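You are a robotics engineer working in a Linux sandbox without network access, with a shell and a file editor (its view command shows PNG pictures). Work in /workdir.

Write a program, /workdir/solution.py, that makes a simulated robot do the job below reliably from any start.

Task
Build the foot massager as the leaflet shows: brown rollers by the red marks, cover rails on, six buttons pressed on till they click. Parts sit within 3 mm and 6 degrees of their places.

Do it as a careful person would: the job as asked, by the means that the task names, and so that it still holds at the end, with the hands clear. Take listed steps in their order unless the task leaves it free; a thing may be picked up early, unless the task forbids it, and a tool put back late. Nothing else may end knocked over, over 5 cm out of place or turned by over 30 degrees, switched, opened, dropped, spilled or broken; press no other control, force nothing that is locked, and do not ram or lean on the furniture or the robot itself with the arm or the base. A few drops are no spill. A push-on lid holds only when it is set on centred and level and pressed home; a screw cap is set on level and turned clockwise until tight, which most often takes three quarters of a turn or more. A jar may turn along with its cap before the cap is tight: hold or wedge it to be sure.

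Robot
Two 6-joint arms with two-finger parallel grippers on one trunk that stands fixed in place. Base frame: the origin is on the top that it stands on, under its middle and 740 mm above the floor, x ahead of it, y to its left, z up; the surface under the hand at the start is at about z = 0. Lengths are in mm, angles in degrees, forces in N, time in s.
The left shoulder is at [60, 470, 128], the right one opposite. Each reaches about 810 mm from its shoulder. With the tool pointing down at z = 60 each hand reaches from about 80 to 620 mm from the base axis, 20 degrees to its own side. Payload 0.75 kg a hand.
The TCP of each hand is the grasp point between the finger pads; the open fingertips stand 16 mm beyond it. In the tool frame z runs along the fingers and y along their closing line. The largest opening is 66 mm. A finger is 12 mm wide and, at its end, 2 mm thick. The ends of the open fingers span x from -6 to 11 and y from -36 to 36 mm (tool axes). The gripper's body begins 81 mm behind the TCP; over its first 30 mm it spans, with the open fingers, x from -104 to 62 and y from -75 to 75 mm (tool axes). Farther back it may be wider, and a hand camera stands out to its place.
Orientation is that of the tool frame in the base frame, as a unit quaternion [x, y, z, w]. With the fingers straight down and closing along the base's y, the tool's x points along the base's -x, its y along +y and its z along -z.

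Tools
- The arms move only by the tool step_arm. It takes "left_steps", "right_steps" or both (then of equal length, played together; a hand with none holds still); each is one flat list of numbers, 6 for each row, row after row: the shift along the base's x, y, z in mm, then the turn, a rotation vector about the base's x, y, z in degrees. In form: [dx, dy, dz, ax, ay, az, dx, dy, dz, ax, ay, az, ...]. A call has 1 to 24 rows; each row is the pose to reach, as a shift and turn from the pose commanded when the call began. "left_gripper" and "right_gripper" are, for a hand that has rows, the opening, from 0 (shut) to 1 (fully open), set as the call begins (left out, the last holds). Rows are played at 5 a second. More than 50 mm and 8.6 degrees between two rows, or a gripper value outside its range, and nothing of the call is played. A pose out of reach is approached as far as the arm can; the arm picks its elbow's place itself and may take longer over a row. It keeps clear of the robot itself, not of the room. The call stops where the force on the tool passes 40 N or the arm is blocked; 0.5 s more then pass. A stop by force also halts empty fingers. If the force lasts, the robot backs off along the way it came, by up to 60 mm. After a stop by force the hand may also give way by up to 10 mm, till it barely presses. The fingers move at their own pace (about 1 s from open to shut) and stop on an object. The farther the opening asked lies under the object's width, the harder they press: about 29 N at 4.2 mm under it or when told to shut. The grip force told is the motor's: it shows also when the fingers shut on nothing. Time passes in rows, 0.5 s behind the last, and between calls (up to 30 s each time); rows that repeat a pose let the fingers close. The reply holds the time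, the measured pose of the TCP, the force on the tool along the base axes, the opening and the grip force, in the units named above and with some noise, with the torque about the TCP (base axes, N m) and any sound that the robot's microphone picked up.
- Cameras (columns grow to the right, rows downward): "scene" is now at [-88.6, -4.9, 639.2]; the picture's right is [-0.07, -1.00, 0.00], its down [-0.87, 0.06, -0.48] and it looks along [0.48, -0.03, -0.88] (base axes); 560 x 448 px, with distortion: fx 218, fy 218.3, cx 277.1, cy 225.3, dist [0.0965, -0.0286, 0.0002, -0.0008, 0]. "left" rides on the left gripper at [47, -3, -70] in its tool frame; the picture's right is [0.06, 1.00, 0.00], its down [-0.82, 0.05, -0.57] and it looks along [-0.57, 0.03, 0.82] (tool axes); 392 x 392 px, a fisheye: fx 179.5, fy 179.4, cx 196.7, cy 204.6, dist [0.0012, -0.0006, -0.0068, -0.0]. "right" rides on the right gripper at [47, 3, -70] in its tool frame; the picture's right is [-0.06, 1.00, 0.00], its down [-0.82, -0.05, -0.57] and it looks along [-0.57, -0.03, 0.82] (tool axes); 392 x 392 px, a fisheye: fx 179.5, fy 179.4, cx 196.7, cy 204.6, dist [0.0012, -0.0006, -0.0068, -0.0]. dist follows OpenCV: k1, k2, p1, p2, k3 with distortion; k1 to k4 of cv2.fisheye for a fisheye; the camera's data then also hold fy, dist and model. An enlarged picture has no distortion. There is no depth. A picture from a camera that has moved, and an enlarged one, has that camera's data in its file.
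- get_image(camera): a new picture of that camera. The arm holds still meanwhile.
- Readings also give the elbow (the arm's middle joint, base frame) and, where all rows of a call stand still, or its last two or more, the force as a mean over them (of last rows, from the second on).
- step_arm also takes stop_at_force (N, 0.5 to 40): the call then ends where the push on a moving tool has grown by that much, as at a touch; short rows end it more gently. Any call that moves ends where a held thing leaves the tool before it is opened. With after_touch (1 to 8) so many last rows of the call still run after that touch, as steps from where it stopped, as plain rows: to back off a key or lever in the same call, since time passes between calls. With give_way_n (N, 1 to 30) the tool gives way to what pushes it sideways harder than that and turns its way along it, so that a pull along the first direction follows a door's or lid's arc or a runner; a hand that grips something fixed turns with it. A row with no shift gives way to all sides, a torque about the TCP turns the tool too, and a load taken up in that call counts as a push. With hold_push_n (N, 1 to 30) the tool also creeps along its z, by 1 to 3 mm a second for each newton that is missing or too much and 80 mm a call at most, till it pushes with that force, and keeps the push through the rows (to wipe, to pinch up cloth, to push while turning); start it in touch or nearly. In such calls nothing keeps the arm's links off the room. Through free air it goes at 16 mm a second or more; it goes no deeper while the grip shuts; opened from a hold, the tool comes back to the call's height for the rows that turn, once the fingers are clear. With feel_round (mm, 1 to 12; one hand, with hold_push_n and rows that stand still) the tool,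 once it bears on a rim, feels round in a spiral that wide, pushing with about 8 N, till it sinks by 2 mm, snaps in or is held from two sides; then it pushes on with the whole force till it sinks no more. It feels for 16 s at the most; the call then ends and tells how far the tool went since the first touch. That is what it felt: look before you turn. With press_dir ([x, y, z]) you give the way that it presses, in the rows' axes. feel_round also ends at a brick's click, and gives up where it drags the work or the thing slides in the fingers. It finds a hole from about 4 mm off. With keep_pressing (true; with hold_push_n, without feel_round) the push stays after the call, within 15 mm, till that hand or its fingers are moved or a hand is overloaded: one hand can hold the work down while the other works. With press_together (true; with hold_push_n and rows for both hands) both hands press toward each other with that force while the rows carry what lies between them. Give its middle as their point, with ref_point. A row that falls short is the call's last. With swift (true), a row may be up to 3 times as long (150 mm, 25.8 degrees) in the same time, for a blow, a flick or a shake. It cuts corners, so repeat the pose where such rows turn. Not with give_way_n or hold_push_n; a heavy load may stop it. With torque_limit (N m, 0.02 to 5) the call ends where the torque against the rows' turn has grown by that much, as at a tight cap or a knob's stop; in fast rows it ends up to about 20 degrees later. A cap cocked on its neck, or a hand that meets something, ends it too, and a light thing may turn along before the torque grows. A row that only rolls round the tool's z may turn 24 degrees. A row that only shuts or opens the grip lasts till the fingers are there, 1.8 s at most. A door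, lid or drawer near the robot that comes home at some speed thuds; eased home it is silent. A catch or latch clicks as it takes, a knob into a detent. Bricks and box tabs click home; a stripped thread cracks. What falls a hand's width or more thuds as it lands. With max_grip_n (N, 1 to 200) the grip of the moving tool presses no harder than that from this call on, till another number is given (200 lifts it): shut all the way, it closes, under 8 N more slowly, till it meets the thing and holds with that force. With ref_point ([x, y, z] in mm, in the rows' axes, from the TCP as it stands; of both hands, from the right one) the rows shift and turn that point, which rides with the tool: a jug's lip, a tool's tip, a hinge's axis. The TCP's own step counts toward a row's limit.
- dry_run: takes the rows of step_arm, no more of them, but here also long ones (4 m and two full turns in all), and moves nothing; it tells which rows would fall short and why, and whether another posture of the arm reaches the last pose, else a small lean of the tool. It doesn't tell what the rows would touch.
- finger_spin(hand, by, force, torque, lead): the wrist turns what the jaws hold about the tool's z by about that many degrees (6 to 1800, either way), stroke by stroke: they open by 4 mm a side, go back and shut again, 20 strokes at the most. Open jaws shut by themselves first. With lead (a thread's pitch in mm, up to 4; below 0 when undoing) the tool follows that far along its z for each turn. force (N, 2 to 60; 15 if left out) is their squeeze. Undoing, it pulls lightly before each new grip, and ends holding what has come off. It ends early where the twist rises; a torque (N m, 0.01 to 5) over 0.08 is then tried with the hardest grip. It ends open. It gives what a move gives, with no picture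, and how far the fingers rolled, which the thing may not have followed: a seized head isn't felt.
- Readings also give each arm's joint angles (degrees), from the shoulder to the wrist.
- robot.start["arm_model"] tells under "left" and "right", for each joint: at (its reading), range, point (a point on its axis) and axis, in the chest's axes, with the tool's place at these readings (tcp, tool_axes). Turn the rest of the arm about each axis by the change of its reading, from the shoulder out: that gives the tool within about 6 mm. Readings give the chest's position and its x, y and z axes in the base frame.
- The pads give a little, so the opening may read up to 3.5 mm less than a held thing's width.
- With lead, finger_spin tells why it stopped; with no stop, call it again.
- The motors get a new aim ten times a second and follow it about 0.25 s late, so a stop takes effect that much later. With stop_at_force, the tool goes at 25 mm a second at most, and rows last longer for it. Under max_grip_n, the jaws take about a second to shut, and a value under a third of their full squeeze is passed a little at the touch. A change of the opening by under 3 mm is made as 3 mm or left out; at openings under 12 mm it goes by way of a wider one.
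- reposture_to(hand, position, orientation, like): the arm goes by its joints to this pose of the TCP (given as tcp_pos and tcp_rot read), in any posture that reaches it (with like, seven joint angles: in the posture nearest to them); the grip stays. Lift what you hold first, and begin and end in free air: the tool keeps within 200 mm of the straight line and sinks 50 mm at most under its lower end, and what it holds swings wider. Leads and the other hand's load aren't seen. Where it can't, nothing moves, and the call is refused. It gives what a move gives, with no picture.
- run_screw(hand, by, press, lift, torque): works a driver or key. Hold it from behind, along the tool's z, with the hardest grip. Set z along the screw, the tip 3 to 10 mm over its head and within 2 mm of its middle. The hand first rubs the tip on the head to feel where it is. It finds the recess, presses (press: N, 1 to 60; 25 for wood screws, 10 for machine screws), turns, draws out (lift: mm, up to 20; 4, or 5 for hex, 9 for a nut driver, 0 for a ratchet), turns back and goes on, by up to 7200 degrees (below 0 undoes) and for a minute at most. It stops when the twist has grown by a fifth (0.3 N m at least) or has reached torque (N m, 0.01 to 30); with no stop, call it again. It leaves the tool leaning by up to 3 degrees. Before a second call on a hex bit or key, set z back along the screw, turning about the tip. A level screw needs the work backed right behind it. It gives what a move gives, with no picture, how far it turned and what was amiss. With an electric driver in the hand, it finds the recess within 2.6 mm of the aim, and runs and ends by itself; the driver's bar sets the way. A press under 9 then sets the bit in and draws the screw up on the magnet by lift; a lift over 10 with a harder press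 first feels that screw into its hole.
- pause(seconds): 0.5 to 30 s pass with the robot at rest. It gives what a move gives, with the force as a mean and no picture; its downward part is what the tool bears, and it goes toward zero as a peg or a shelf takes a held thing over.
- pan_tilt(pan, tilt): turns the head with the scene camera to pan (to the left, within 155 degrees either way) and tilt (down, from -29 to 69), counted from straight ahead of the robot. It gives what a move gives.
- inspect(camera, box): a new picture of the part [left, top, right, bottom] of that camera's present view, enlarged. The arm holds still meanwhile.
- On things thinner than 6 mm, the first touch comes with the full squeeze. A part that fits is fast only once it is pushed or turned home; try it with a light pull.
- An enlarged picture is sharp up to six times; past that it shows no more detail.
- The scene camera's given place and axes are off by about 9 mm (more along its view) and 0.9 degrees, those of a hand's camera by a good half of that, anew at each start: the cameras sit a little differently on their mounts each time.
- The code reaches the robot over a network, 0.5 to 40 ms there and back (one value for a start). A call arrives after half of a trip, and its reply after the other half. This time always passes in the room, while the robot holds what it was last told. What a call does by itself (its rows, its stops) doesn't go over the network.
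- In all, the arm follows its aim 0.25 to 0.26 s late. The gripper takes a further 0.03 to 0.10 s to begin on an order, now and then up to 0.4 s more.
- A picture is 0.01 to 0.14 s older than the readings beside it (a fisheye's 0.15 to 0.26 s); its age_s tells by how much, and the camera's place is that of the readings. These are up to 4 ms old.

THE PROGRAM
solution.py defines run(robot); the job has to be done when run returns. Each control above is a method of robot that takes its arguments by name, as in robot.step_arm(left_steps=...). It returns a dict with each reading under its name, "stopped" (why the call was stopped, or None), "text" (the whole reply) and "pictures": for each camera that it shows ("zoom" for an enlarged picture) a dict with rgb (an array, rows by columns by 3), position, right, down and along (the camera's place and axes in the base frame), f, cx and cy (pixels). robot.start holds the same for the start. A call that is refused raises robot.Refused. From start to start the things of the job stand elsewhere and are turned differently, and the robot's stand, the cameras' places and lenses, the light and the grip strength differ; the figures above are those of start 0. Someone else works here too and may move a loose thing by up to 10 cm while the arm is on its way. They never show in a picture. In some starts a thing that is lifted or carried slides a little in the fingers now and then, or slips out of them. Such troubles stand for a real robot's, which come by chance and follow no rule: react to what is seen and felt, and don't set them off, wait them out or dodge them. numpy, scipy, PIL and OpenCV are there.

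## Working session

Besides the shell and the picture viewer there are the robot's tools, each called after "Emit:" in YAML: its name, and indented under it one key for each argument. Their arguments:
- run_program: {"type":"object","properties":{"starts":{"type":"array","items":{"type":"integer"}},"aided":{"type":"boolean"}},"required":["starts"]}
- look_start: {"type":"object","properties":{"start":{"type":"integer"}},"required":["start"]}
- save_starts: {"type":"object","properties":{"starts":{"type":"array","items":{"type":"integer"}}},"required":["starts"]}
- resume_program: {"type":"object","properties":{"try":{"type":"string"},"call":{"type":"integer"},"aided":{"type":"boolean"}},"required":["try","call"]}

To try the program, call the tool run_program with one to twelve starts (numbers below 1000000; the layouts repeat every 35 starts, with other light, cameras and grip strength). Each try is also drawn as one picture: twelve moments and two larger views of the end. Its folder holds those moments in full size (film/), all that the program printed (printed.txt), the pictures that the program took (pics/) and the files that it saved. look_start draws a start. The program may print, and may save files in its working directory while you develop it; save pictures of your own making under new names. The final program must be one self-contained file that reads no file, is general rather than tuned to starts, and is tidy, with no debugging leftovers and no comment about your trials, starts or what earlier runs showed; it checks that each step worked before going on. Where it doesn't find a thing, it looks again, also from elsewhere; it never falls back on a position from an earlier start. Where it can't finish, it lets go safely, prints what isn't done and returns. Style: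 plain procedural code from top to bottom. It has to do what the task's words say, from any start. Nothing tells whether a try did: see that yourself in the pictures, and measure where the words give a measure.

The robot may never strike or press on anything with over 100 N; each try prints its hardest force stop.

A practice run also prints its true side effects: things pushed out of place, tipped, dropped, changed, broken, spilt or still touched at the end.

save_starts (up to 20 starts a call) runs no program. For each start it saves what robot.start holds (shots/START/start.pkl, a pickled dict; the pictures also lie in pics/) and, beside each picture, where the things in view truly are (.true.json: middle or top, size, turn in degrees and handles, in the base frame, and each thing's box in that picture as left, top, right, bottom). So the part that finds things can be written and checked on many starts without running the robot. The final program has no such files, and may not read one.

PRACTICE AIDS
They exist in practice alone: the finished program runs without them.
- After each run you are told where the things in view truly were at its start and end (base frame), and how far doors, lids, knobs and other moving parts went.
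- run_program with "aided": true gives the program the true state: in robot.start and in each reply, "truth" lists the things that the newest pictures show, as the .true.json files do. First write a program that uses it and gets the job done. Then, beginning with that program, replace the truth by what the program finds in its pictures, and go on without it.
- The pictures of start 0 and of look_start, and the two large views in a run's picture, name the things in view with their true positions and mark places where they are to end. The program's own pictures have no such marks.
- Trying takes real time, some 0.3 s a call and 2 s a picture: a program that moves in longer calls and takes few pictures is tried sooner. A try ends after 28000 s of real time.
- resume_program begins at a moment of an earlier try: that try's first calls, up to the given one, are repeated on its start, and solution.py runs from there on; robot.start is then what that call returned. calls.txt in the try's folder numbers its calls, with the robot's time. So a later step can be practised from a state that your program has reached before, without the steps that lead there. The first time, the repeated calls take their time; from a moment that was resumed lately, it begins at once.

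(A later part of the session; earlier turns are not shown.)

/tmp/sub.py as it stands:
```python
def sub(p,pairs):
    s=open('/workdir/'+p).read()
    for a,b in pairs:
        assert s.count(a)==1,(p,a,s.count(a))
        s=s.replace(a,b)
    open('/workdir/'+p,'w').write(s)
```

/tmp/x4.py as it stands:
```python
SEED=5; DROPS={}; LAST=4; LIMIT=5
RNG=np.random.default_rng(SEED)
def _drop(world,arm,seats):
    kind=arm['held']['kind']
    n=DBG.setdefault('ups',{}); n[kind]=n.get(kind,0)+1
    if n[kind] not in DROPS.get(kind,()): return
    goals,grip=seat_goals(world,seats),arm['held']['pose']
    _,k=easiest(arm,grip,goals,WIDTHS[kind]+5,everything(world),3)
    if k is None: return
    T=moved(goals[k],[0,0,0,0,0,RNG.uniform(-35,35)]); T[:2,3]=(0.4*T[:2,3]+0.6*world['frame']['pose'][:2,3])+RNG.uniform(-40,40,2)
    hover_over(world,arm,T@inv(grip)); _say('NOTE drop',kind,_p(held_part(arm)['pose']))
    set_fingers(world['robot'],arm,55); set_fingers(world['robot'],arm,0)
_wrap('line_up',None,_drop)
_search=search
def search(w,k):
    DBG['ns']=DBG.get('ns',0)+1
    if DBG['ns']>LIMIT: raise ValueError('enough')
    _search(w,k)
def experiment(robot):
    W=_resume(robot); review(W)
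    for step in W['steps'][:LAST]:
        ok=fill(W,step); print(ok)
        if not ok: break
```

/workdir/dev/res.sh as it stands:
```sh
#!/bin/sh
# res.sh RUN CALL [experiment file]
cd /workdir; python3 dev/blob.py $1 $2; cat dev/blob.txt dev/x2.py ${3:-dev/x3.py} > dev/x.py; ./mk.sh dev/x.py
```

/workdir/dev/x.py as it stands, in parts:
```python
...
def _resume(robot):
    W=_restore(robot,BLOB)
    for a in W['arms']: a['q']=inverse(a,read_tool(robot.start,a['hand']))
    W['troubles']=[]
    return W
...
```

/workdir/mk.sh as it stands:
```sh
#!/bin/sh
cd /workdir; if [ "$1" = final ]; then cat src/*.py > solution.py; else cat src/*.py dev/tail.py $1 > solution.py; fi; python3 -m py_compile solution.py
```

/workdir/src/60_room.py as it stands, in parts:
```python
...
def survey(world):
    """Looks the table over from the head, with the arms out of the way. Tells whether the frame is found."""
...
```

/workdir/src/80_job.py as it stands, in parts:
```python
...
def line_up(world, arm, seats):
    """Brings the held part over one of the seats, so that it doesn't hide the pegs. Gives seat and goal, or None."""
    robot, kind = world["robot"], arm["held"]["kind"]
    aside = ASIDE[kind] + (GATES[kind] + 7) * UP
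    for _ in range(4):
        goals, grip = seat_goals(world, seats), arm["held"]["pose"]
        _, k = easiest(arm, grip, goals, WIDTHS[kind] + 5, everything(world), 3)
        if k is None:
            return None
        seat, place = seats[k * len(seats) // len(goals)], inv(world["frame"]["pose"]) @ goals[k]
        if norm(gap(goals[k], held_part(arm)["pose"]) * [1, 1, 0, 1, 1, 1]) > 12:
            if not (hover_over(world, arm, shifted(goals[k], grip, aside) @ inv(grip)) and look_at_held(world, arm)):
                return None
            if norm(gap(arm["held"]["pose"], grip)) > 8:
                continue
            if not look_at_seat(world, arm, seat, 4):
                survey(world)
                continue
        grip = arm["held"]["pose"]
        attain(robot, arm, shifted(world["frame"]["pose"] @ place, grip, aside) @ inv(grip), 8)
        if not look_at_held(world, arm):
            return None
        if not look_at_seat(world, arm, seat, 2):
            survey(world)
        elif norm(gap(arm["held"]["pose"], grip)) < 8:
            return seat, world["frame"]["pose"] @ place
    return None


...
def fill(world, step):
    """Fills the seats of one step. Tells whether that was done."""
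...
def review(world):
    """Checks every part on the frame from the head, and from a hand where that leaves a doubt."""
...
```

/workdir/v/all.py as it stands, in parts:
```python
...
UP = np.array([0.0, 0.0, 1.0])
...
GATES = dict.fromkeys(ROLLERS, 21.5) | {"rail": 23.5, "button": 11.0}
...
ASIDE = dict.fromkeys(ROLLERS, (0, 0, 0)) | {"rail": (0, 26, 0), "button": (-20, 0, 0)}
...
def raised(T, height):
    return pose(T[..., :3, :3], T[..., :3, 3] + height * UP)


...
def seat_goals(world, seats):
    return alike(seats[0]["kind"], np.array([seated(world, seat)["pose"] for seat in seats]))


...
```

```bash
cd /workdir; cat dev/x2.py; echo ----; cat dev/x3.py; echo ----; cat dev/blob.py; echo ---; cat dev/x4.py | head -40; sed -n 303,346p runs/039_start169/printed.txt | cut -c1-170
```

```text
def _resume(robot):
    W=_restore(robot,BLOB)
    for a in W['arms']: a['q']=inverse(a,read_tool(robot.start,a['hand']))
    W['troubles']=[]
    return W
----
def experiment(robot):
    W=_resume(robot); survey(W)
    for step in W['steps']: print(fill(W,step))
----
import sys,pickle,zlib,base64
C=pickle.load(open('/workdir/runs/%s/checks.pkl'%sys.argv[1],'rb'))
if len(sys.argv)<3: print(list(C))
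else: open('/workdir/dev/blob.txt','w').write('BLOB=%r\n'%base64.b64encode(zlib.compress(C[int(sys.argv[2])])).decode())
---
RNG=np.random.default_rng(SEED)
def _drop(world,arm,seats):
    kind=arm['held']['kind']
    n=DBG.setdefault('ups',{}); n[kind]=n.get(kind,0)+1
    if n[kind] not in DROPS.get(kind,()): return
    goals,grip=seat_goals(world,seats),arm['held']['pose']
    _,k=easiest(arm,grip,goals,WIDTHS[kind]+5,everything(world),3)
    if k is None: return
    T=moved(goals[k],[0,0,0,0,0,RNG.uniform(-35,35)]); T[:2,3]=(0.4*T[:2,3]+0.6*world['frame']['pose'][:2,3])+RNG.uniform(-40,40,2)
    hover_over(world,arm,T@inv(grip)); _say('NOTE drop',kind,_p(held_part(arm)['pose']))
    set_fingers(world['robot'],arm,55); set_fingers(world['robot'],arm,0)
_wrap('line_up',None,_drop)
_search=search
def search(w,k):
    DBG['ns']=DBG.get('ns',0)+1
    if DBG['ns']>LIMIT: raise ValueError('enough')
    _search(w,k)
def experiment(robot):
    W=_resume(robot); review(W)
    for step in W['steps'][:LAST]:
        ok=fill(W,step); print(ok)
        if not ok: break
[570 792s]  TAKE button (344.3 -346.9 17.0|0 0)
[574 810s]    f157_button (348.6 -345.6 17.2|-43 0) moved [4.32 1.32 0.18 0.   0.   0.  ] agr 1.32
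[574 810s]   f158_button (348.5 -345.8 17.1|0 0) moved [4.26 1.1  0.11 0.   0.   0.  ] agr 1.29
[577 816s]   f159_button (348.4 -345.6 17.6|-160 0) moved [-0.2   0.22  0.5   0.   -0.   -0.  ] agr 1.38
[580 821s]   settle True [ 0.14 -0.28 -0.13  0.11 -0.25 -0.04]
[583 825s]    f160_button (4.0 0.2 9.0|0 158) moved [ 0.33  0.23 -0.88  0.    0.   -0.  ] agr 1.19
[583 825s]   held True (4.0 0.2 9.0|0 158) open 19.9
[583 825s]  take -> ('right', 'direct', 'cost 1.8', 'tilt 22', 'open', 19.9)
[587 835s]     f161_button (4.0 0.3 8.9|-0 158) moved [-0.    0.04 -0.11 -0.    0.   -0.  ] agr 0.90
[587 835s]    held True (4.0 0.2 9.0|0 158) open 19.9
[589 835s]    f162_frame (250.5 10.2 0.1|-166 90) moved [-1.21  0.    0.07  0.13  0.04  0.26] agr 0.81 sh 0.93
[590 835s]     f163_pegs [ 0.1  -0.43] sh 0.78 n 57
[590 835s]    pegs (tool axes) [ 0.   -0.44 -0.  ] yaw 0.00
[592 838s]     f164_button (4.0 0.3 8.8|0 157) moved [ 0.02  0.05 -0.21  0.   -0.    0.  ] agr 0.80
[592 838s]    held True (4.0 0.2 9.0|0 158) open 19.9
[594 838s]    f165_frame (250.8 10.0 0.3|-166 90) moved [ 0.14  0.24  0.28 -0.09  0.02  0.01] agr 0.83 sh 0.90
[595 838s]     f166_pegs [0.34 0.12] sh 0.59 n 44
[595 838s]    pegs (tool axes) [ 0.36  0.04 -0.  ] yaw 0.00
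[598 844s]   settle True [ 0.19 -0.04  2.01  0.36  0.75 -0.21]
[606 855s]     SOUND ['heard: snap']
[607 856s]   lower [-0.17 -0.62  1.11  0.37  1.08  1.25] [-1.96 -1.39 10.27] tool [-0.32 -0.55]
[610 863s]  fit_on -> True
[610 863s]  TAKE button (246.3 -381.8 9.0|0 0)
[616 881s]    f167_button (249.3 -382.4 9.0|-144 0) moved [ 2.99 -0.57  0.01  0.   -0.   -0.  ] agr 1.34
[616 881s]   f168_button (249.2 -382.5 9.1|0 0) moved [ 2.86 -0.7   0.08  0.    0.    0.  ] agr 1.32
[619 886s]   f169_button (249.4 -382.2 9.7|-123 0) moved [ 0.29  0.28  0.59  0.   -0.    0.  ] agr 1.40
[621 890s]   settle True [ 0.32  0.13  0.28  0.34  0.06 -0.  ]
[624 894s]    f170_button (4.3 0.3 9.5|-0 157) moved [ 0.46  0.27 -0.91 -0.   -0.   -0.  ] agr 1.23
[624 894s]   held True (4.3 0.3 9.5|-0 157) open 19.5
[624 894s]  take -> ('right', 'direct', 'cost 1.8', 'tilt 23', 'open', 19.5)
[627 900s]     f171_button (4.2 0.3 9.6|0 158) moved [-0.08 -0.01  0.15  0.    0.    0.  ] agr 0.97
[627 900s]    held True (4.3 0.3 9.5|-0 157) open 19.5
[629 900s]    f172_frame (251.9 9.3 0.9|-167 90) moved [ 0.76 -0.79  0.85 -0.13 -0.04 -0.39] agr 0.77 sh 0.91
[630 900s]     f173_pegs [ 0.25 -0.22] sh 0.81 n 59
[630 900s]    pegs (tool axes) [ 0.33  0.07 -0.  ] yaw 0.00
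[632 904s]     f174_button (4.2 0.2 9.7|0 157) moved [-0.09 -0.03  0.18  0.   -0.    0.  ] agr 0.96
[632 904s]    held True (4.3 0.3 9.5|-0 157) open 19.5
[634 904s]    f175_frame (252.0 9.5 0.7|-167 90) moved [-0.07  0.45  0.71 -0.12 -0.02  0.02] agr 0.78 sh 0.94
[635 904s]     f176_pegs [ 0.28 -0.14] sh 0.75 n 56
[635 904s]    pegs (tool axes) [ 0.27  0.15 -0.  ] yaw 0.00
[638 910s]   settle True [ 0.15 -0.23  1.2   0.01  0.47 -0.43]
[647 922s]     SOUND ['heard: snap']
[647 922s]   lower [ 0.05 -0.34 -0.05  1.19  0.84 -1.55] [-0.73  1.82  8.51] tool [ 0.31 -0.15]
[650 927s]  fit_on -> True
```

```bash
cd /workdir; cat > dev/x5.py <<'E'
_lower,_bear=lower,bear_down
def lower(robot,arm,goal,step,guided=-np.inf):
    return _lower(robot,arm,raised(goal,2.8) if guided>0 else goal,step,guided)+2.8*(guided>0)
def bear_down(robot,arm,push,rows,**k):
    if not arm['held']: _bear(robot,arm,push,rows,**k)
def experiment(robot):
    W=_resume(robot); survey(W)
    for step in W['steps']:
        for s in step: s['clicked']=False
    print(fill(W,W['steps'][-1])); review(W)
    print([(s['filled'],s['clicked']) for s in W['steps'][-1]])
E
dev/res.sh 039_start169 570 dev/x5.py
```

```text
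(no output)
```

Emit:
resume_program:
  try: "039_start169"
  call: 570

```text
start 169: the program ran to its end; ended at 1387 s after 373 calls; force stops 0; side effects: none; picture: runs/041_start169/film.png
truly, at the start (base frame, mm): roller frame middle [248.0, 10.0, 29.0], turned -167.0 degrees; smooth foot roller middle [382.0, 269.0, 23.0], turned -76.0 degrees; ribbed foot roller middle [254.0, 237.0, 23.0], turned -76.0 degrees; knobbed foot roller middle [446.0, 285.0, 23.0], turned -76.0 degrees; ribbed foot roller middle [318.0, 253.0, 23.0], turned -76.0 degrees; smooth foot roller middle [323.0, -200.0, 23.0], turned -90.0 degrees; ribbed foot roller middle [455.0, -200.0, 23.0], turned -90.0 degrees; knobbed foot roller middle [161.0, -195.0, 16.0], turned -86.0 degrees; ribbed foot roller middle [389.0, -200.0, 23.0], turned -90.0 degrees; cover rail middle [330.0, 339.0, 14.0], turned -76.0 degrees; cover rail middle [317.0, 389.0, 14.0], turned -76.0 degrees; cover rail middle [355.0, -281.0, 14.0], turned -90.0 degrees; wooden button middle [159.0, -370.0, 9.0], turned 64.0 degrees; wooden button middle [242.0, -383.0, 9.0], turned -138.0 degrees; wooden button middle [341.0, -347.0, 17.0], turned -146.0 degrees; wooden button middle [380.0, -333.0, 17.0], turned -90.0 degrees
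truly, at the end (base frame, mm): roller frame middle [247.0, 6.0, 29.0], turned -166.0 degrees; smooth foot roller middle [177.0, 60.0, 31.0], turned -166.0 degrees; ribbed foot roller middle [296.0, 43.0, 31.0], turned -166.0 degrees; knobbed foot roller middle [306.0, -3.0, 31.0], turned -166.0 degrees; ribbed foot roller middle [188.0, 16.0, 31.0], turned -166.0 degrees; smooth foot roller middle [285.0, 86.0, 31.0], turned 14.0 degrees; ribbed foot roller middle [318.0, -47.0, 31.0], turned 14.0 degrees; knobbed foot roller middle [198.0, -30.0, 31.0], turned 14.0 degrees; ribbed foot roller middle [209.0, -75.0, 31.0], turned -166.0 degrees; cover rail middle [247.0, 6.0, 42.0], turned -166.0 degrees; cover rail middle [355.0, 33.0, 42.0], turned -166.0 degrees; cover rail middle [139.0, -20.0, 42.0], turned 14.0 degrees; wooden button middle [332.0, 123.0, 57.0], turned -122.0 degrees; wooden button middle [377.0, -57.0, 57.0], turned 30.0 degrees; wooden button middle [162.0, -111.0, 57.0], turned -50.0 degrees; wooden button middle [269.0, -84.0, 57.0], turned 15.0 degrees
 (True, True), (True, True), (True, True), (True, True), (True, True)]
                                                                                                                                                                                                                                                                                                                                                                                                                                                                                                                                                                                                                                                                                                                                                                                                                                                                                                                                                                                                                                                                                                                                                                                                                                                                            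                                                                                                                                                                                                                                                                                                                                                                                                                                                                                                                                                                                                                                                                                                                                                                                                                                                                                                                                                                                                                                                                                                                                                                                                                    
left: [] real 317 s, cpu 48
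```

```bash
cd /workdir; grep "PUSH\|SOUND\|press\|entered\|lower\|fit_on\|STOP\|attain" runs/041_start169/printed.txt | cut -c1-170
cat > /tmp/chk/extra.py <<'E'
import sys,glob,re
for r in sorted(glob.glob(f'/workdir/runs/{sys.argv[1]}_*')):
    C=[l.split() for l in open(r+'/calls.txt')]
    n=[c[3] for c in C]
    sv=[(C[i][0],C[i][1]) for i in range(len(C)-5) if n[i]=='get_image' and n[i+1:i+6]==['inspect']*5]
    print(r.split('/')[-1],len(sv),' '.join('%s@%ss'%s for s in sv))
E
python3 /tmp/chk/extra.py 040
```

```text
[43 860s]   lower [ 0.03 -0.36  0.13  1.37  1.36 -1.85] [0.42 0.96 1.45] tool [ 0.32 -0.18]
[44 860s]   entered True [ 0.03 -0.36  2.93  1.37  1.36 -1.85]
[56 882s]      SOUND ['heard: snap']
[59 886s]    press True [ 162.38 -102.05   80.37] [-0.14 -1.13  5.06]
[62 892s]   PUSH HOME button 20 True
[62 892s]  fit_on -> True
[100 952s]   lower [-0.24 -0.18 -0.17  0.68  0.73  1.96] [0.23 0.68 2.26] tool [-0.28 -0.11]
[101 952s]   entered True [-0.24 -0.18  2.63  0.68  0.73  1.96]
[114 975s]      SOUND ['heard: snap']
[119 982s]    press True [368.9  -43.31  62.86] [1.12 6.93 7.57]
[123 991s]   PUSH HOME button 20 True
[123 991s]  fit_on -> True
[160 1046s]   lower [0.09 0.12 0.42 1.22 1.55 0.52] [0.46 1.2  2.35] tool [0.02 0.15]
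[161 1046s]   entered True [0.09 0.12 3.22 1.22 1.55 0.52]
[172 1067s]      SOUND ['heard: snap']
[175 1071s]    press True [269.72 -77.25  80.35] [-0.67 -1.14  7.98]
[178 1077s]   PUSH HOME button 20 True
[178 1077s]  fit_on -> True
[214 1128s]   lower [-0.33  0.06  0.07  0.01 -1.23 -1.47] [0.21 0.6  2.13] tool [0.2  0.26]
[215 1128s]   entered True [-0.33  0.06  2.87  0.01 -1.23 -1.47]
[229 1153s]      SOUND ['heard: snap']
[234 1160s]    press True [131.9   77.23  72.28] [ 2.2  10.53  7.78]
[237 1167s]   PUSH HOME button 20 True
[237 1167s]  fit_on -> True
[275 1223s]   lower [-0.1  -0.6   0.13 -0.01  0.62  1.6 ] [0.78 1.88 2.02] tool [-0.5  -0.34]
[276 1223s]   entered True [-0.1  -0.6   2.93 -0.01  0.62  1.6 ]
[287 1244s]      SOUND ['heard: snap']
[293 1252s]    press True [225.98  94.9   79.78] [ 0.   -0.45  7.47]
[297 1260s]   PUSH HOME button 20 True
[297 1260s]  fit_on -> True
[340 1330s]   lower [-0.15 -0.29  0.22  0.07  1.04  0.85] [-0.87 -1.42  1.72] tool [-0.31 -0.11]
[341 1330s]   entered True [-0.15 -0.29  3.02  0.07  1.04  0.85]
[353 1353s]      SOUND ['heard: snap']
[359 1361s]    press True [342.03 122.02  73.8 ] [4.99 6.75 6.82]
[363 1370s]   PUSH HOME button 20 True
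[363 1370s]  fit_on -> True
040_start1000 6 4@7.2s 40@90.5s 46@99.8s 388@580.6s 572@771.6s 897@1289.5s
040_start1003 7 4@8.2s 38@90.9s 44@100.7s 151@261.2s 482@794.5s 663@996.4s 1074@1686.6s
040_start1006 6 4@7.9s 41@90.6s 47@100.2s 392@585.1s 577@782.6s 1055@1573.7s
040_start1009 6 4@8.2s 41@90.4s 47@98.2s 376@572.9s 581@794.6s 874@1246.1s
040_start1012 6 4@7.7s 38@87.0s 44@96.1s 376@601.1s 563@801.4s 936@1410.8s
040_start1015 6 4@7.3s 39@89.2s 45@99.7s 369@555.8s 624@818.7s 963@1363.9s
040_start1018 11 4@7.5s 41@89.9s 47@100.6s 371@554.8s 555@748.7s 679@943.4s 852@1212.7s 872@1245.2s 894@1279.7s 914@1312.1s 986@1432.3s
040_start1021 6 4@7.5s 39@88.6s 45@96.7s 414@647.9s 601@850.5s 895@1285.3s
040_start1024 6 4@7.8s 38@88.4s 44@97.7s 422@682.0s 605@883.2s 913@1384.5s
040_start1027 6 4@7.6s 39@87.7s 45@96.7s 392@634.9s 573@833.9s 893@1325.2s
040_start1030 9 4@7.7s 38@86.7s 44@94.6s 184@293.8s 326@511.7s 419@657.0s 604@849.9s 671@959.6s 977@1456.9s
040_start1033 8 4@8.4s 42@94.0s 49@102.4s 86@187.8s 92@194.9s 419@658.0s 598@855.2s 930@1388.2s
```

```bash
cd /workdir; export OMP_NUM_THREADS=1; cat > /tmp/chk/around.py <<'E'
import sys,glob,json,numpy as np
from PIL import Image,ImageDraw
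# around.py RUN out n call1 call2...: the n hand pictures before each of these calls
r='/workdir/runs/'+sys.argv[1]; out=sys.argv[2]; n=int(sys.argv[3])
C=[l.split() for l in open(r+'/calls.txt')]
P=sorted([p for p in glob.glob(r+'/pics/*.png') if not p.split('/')[-1].startswith('000')],key=lambda p:int(p.split('/')[-1].split('_')[0]))
pc=[int(c[0]) for c in C if c[3] in('get_image','inspect')]
P=[p for p in P]
if len(P)!=len(pc): print('count',len(P),len(pc),[p.split('/')[-1] for p in P[:8]],pc[:8])
P=P[len(P)-len(pc):]
rows=[]
for c in map(int,sys.argv[4:]):
    idx=[i for i,x in enumerate(pc) if x<c][-n:]
    rows.append([(P[i],pc[i]) for i in idx])
W=260
S=Image.new('RGB',(W*n,W*len(rows)))
for j,row in enumerate(rows):
    for i,(p,c) in enumerate(row):
        im=Image.open(p).convert('RGB');im.thumbnail((W,W));ImageDraw.Draw(im).text((3,3),'call %d'%c,fill=(255,255,0));S.paste(im,(i*W,j*W))
S.save(out)
E
python3 /tmp/chk/around.py 040_start1018 /tmp/chk/a.png 6 679 852 872 894 914 945; sed -n 835,925p runs/040_start1018/calls.txt | awk '{printf "%s:%s:%s ",$1,$2,substr($4,1,3)}'
```

```text
835:1188.5:ste 836:1188.5:ins 837:1190.5:ste 838:1195.8:ste 839:1197.2:ste 840:1197.2:ins 841:1197.4:get 842:1197.5:ins 843:1198.0:ins 844:1200.0:ste 845:1200.1:ins 846:1200.3:get 847:1200.3:ins 848:1200.8:ins 849:1202.9:ste 850:1208.3:ste 851:1212.7:ste 852:1212.7:get 853:1213.2:ins 854:1213.3:ins 855:1213.3:ins 856:1213.4:ins 857:1214.1:ins 858:1225.2:ste 859:1229.6:ste 860:1229.6:ins 861:1229.9:get 862:1229.9:ins 863:1230.5:ins 864:1232.6:ste 865:1232.6:ins 866:1232.9:get 867:1232.9:ins 868:1233.5:ins 869:1235.5:ste 870:1240.8:ste 871:1245.2:ste 872:1245.2:get 873:1245.9:ins 874:1245.9:ins 875:1246.0:ins 876:1246.0:ins 877:1246.7:ins 878:1257.5:ste 879:1261.8:ste 880:1261.8:ins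 881:1262.0:get 882:1262.0:ins 883:1262.6:ins 884:1264.4:ste 885:1264.5:ins 886:1264.7:get 887:1264.7:ins 888:1265.3:ins 889:1267.3:ste 890:1268.6:ste 891:1269.9:ste 892:1275.3:ste 893:1279.6:ste 894:1279.7:get 895:1280.3:ins 896:1280.4:ins 897:1280.4:ins 898:1280.5:ins 899:1281.2:ins 900:1292.1:ste 901:1296.4:ste 902:1296.5:ins 903:1296.7:get 904:1296.7:ins 905:1297.3:ins 906:1299.3:ste 907:1299.3:ins 908:1299.7:get 909:1299.7:ins 910:1300.3:ins 911:1302.4:ste 912:1307.8:ste 913:1312.1:ste 914:1312.1:get 915:1312.7:ins 916:1312.8:ins 917:1312.8:ins 918:1312.9:ins 919:1313.7:ins 920:1318.8:get 921:1325.1:ste 922:1326.0:ste 923:1326.0:ins 924:1329.2:ste 925:1330.5:ste 
```

View /tmp/chk/a.png

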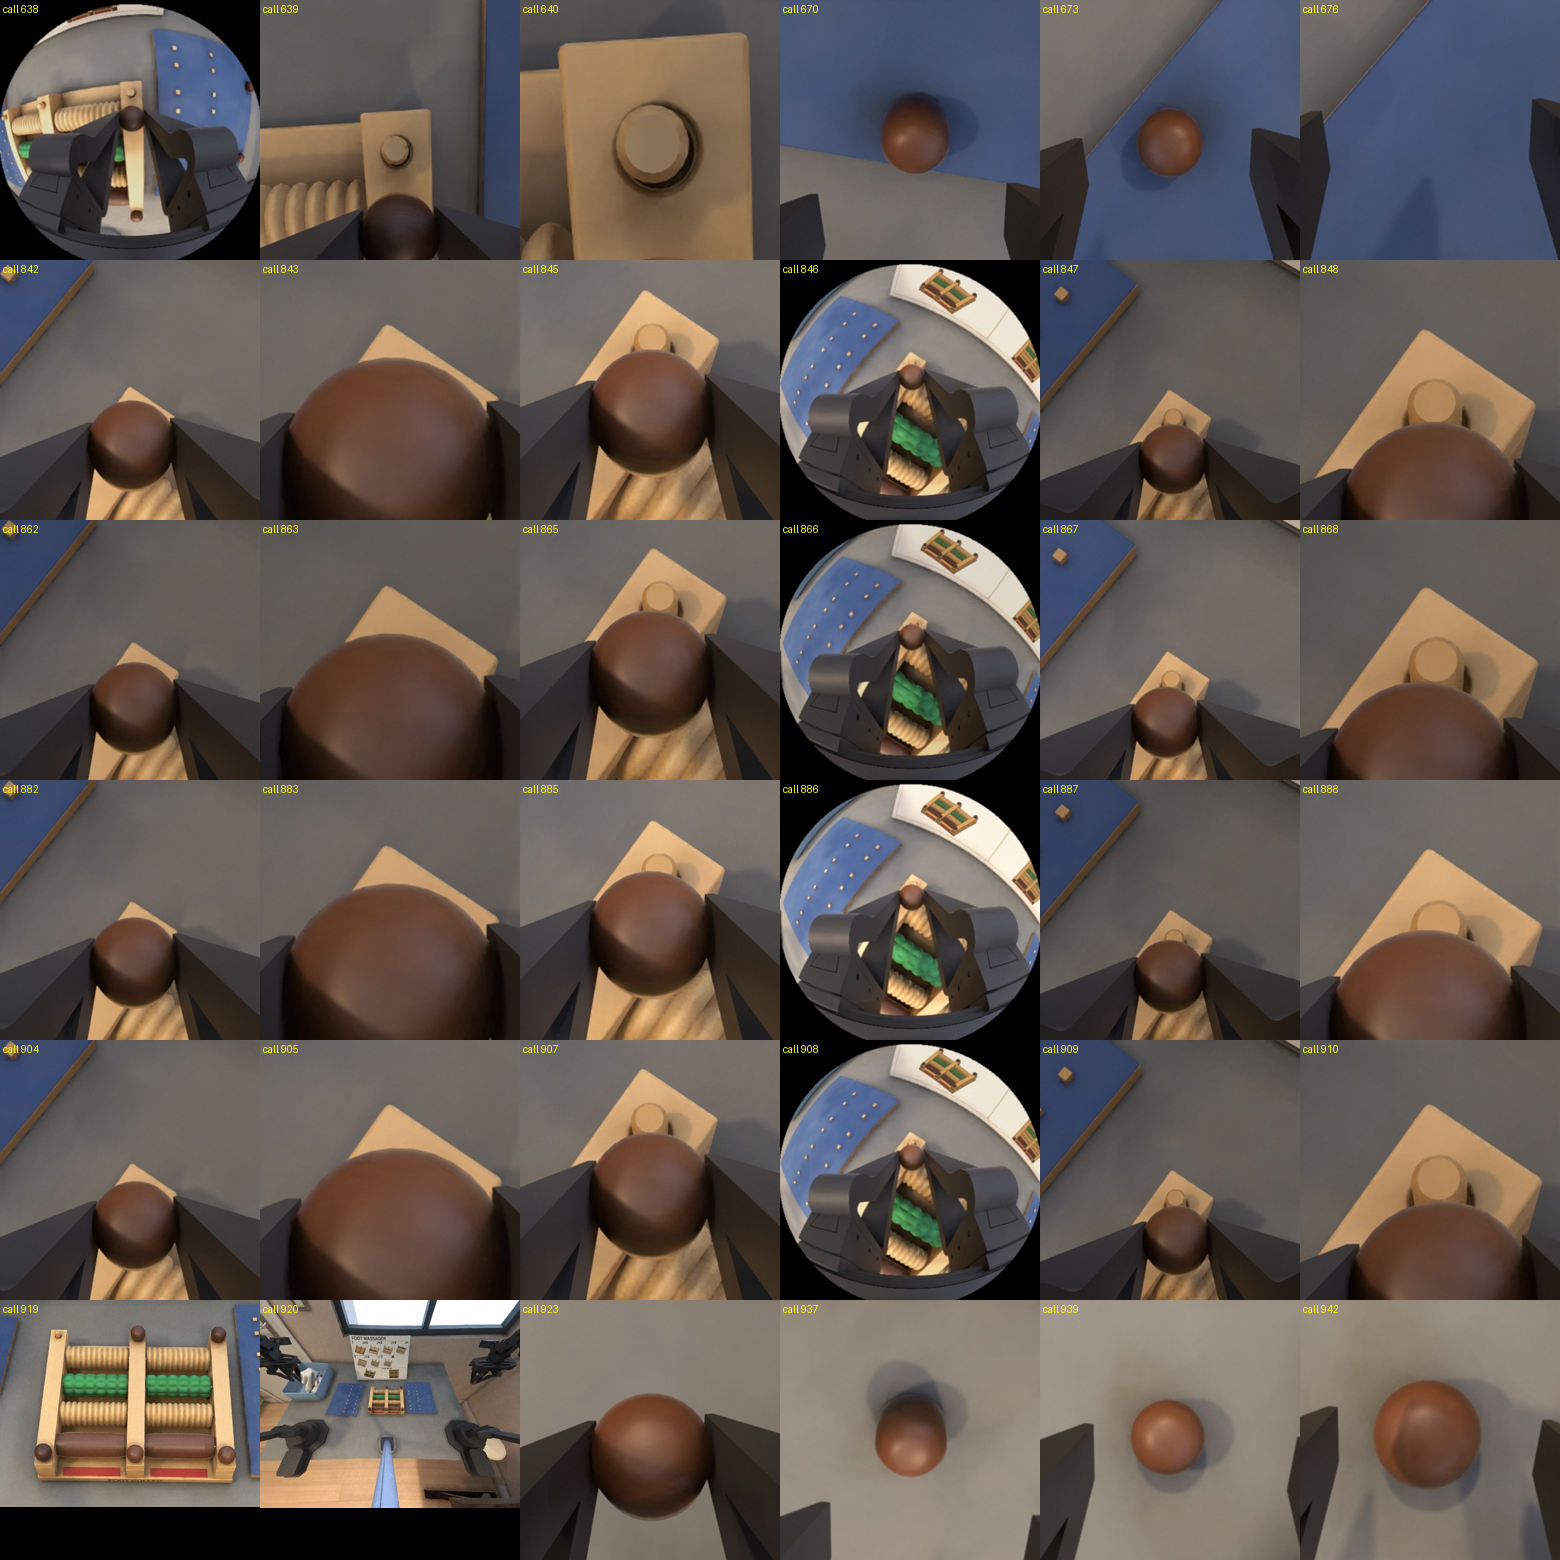

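```bash
cd /workdir; export OMP_NUM_THREADS=1; python3 /tmp/chk/around.py 040_start1030 /tmp/chk/a.png 6 184 326 671; python3 /tmp/chk/around.py 040_start1003 /tmp/chk/b.png 6 151;  python3 /tmp/chk/around.py 040_start1006 /tmp/chk/c.png 6 1075; python3 - <<'E'
from PIL import Image
I=[Image.open(f'/tmp/chk/{n}.png') for n in 'abc'];S=Image.new('RGB',(1560,sum(i.height for i in I)));y=0
for i in I:S.paste(i,(0,y));y+=i.height
S.save('/tmp/chk/a.png')
E
```

```text
(no output)
```

View /tmp/chk/a.png

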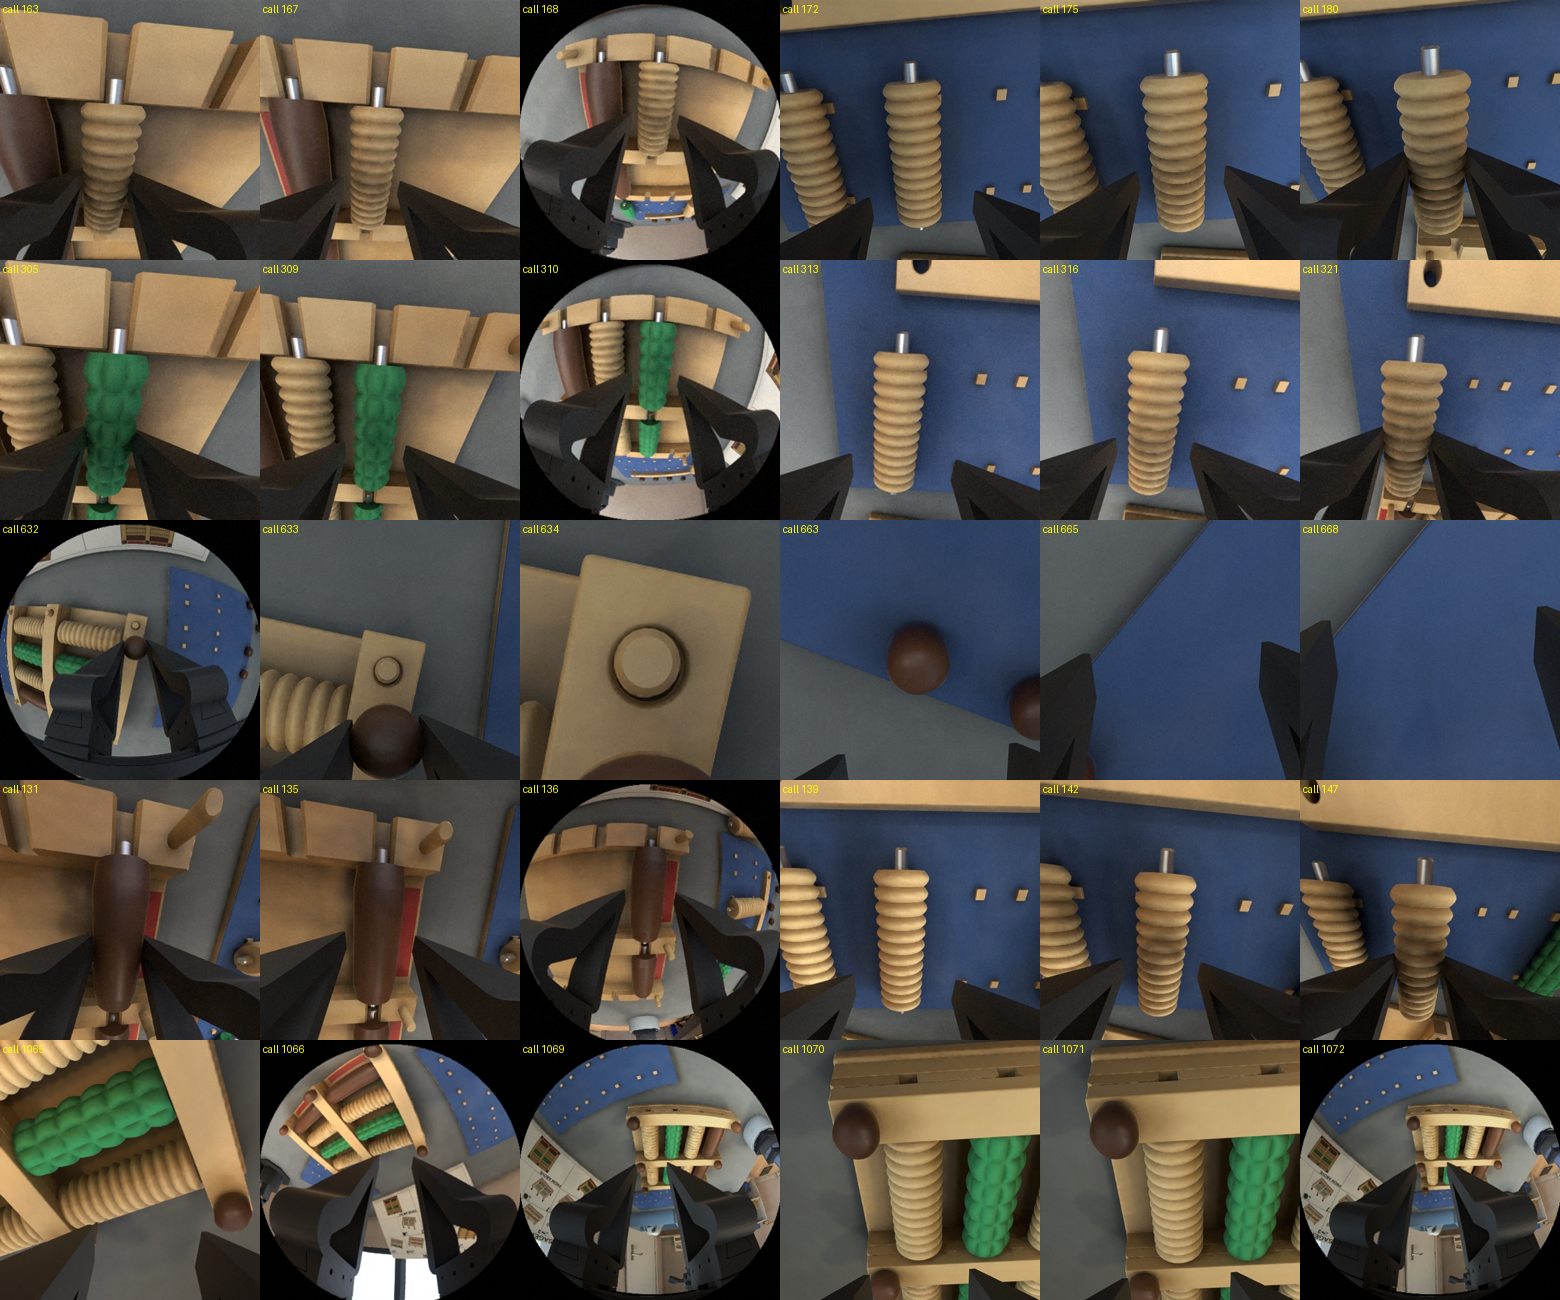

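```bash
cd /workdir; cat > /tmp/e2.py <<'E'
import sys; sys.path.insert(0,'/tmp')
from sub import sub
sub('src/80_job.py',[
('''    """Brings the held part over one of the seats, so that it doesn't hide the pegs. Gives seat and goal, or None."""
    robot, kind = world["robot"], arm["held"]["kind"]
    aside = ASIDE[kind] + (GATES[kind] + 7) * UP
    for _ in range(4):
        goals, grip = seat_goals(world, seats), arm["held"]["pose"]
''','''    """Brings the held part over one of the seats and measures both. Gives the seat and the part's goal, or None.

    A rail or button waits beside the pegs so as not to hide them, and farther off each time that the look fails."""
    robot, kind = world["robot"], arm["held"]["kind"]
    for widening in (1, 1.3, 1.5, 1.5):
        aside = np.multiply(ASIDE[kind], widening) + (GATES[kind] + 7) * UP
        goals, grip = seat_goals(world, seats), arm["held"]["pose"]
''')])
E
python3 /tmp/e2.py; ./mk.sh; grep -h "_pegs \[" runs/03[789]_*/printed.txt | awk '{for(i=1;i<=NF;i++){if($i=="sh")s=$(i+1); if($i=="n")n=$(i+1)}; t++; if(s<0.58||n<30)b++} END{print t,b}'; grep -c "survey" runs/03[789]_*/printed.txt | tr '\n' ' '
```

```text
570 75
runs/037_start141/printed.txt:7 runs/037_start143/printed.txt:7 runs/037_start146/printed.txt:6 runs/037_start149/printed.txt:8 runs/037_start150/printed.txt:7 runs/037_start151/printed.txt:8 runs/037_start163/printed.txt:6 runs/037_start171/printed.txt:6 runs/038_start154/printed.txt:6 runs/038_start155/printed.txt:7 runs/038_start156/printed.txt:7 runs/038_start157/printed.txt:7 runs/038_start158/printed.txt:6 runs/038_start160/printed.txt:7 runs/038_start161/printed.txt:7 runs/038_start162/printed.txt:7 runs/039_start165/printed.txt:6 runs/039_start168/printed.txt:6 runs/039_start169/printed.txt:6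 runs/039_start170/printed.txt:7 runs/039_start173/printed.txt:6 runs/039_start174/printed.txt:6 runs/039_start197/printed.txt:7 runs/039_start199/printed.txt:8 runs/039_start206/printed.txt:7 
```

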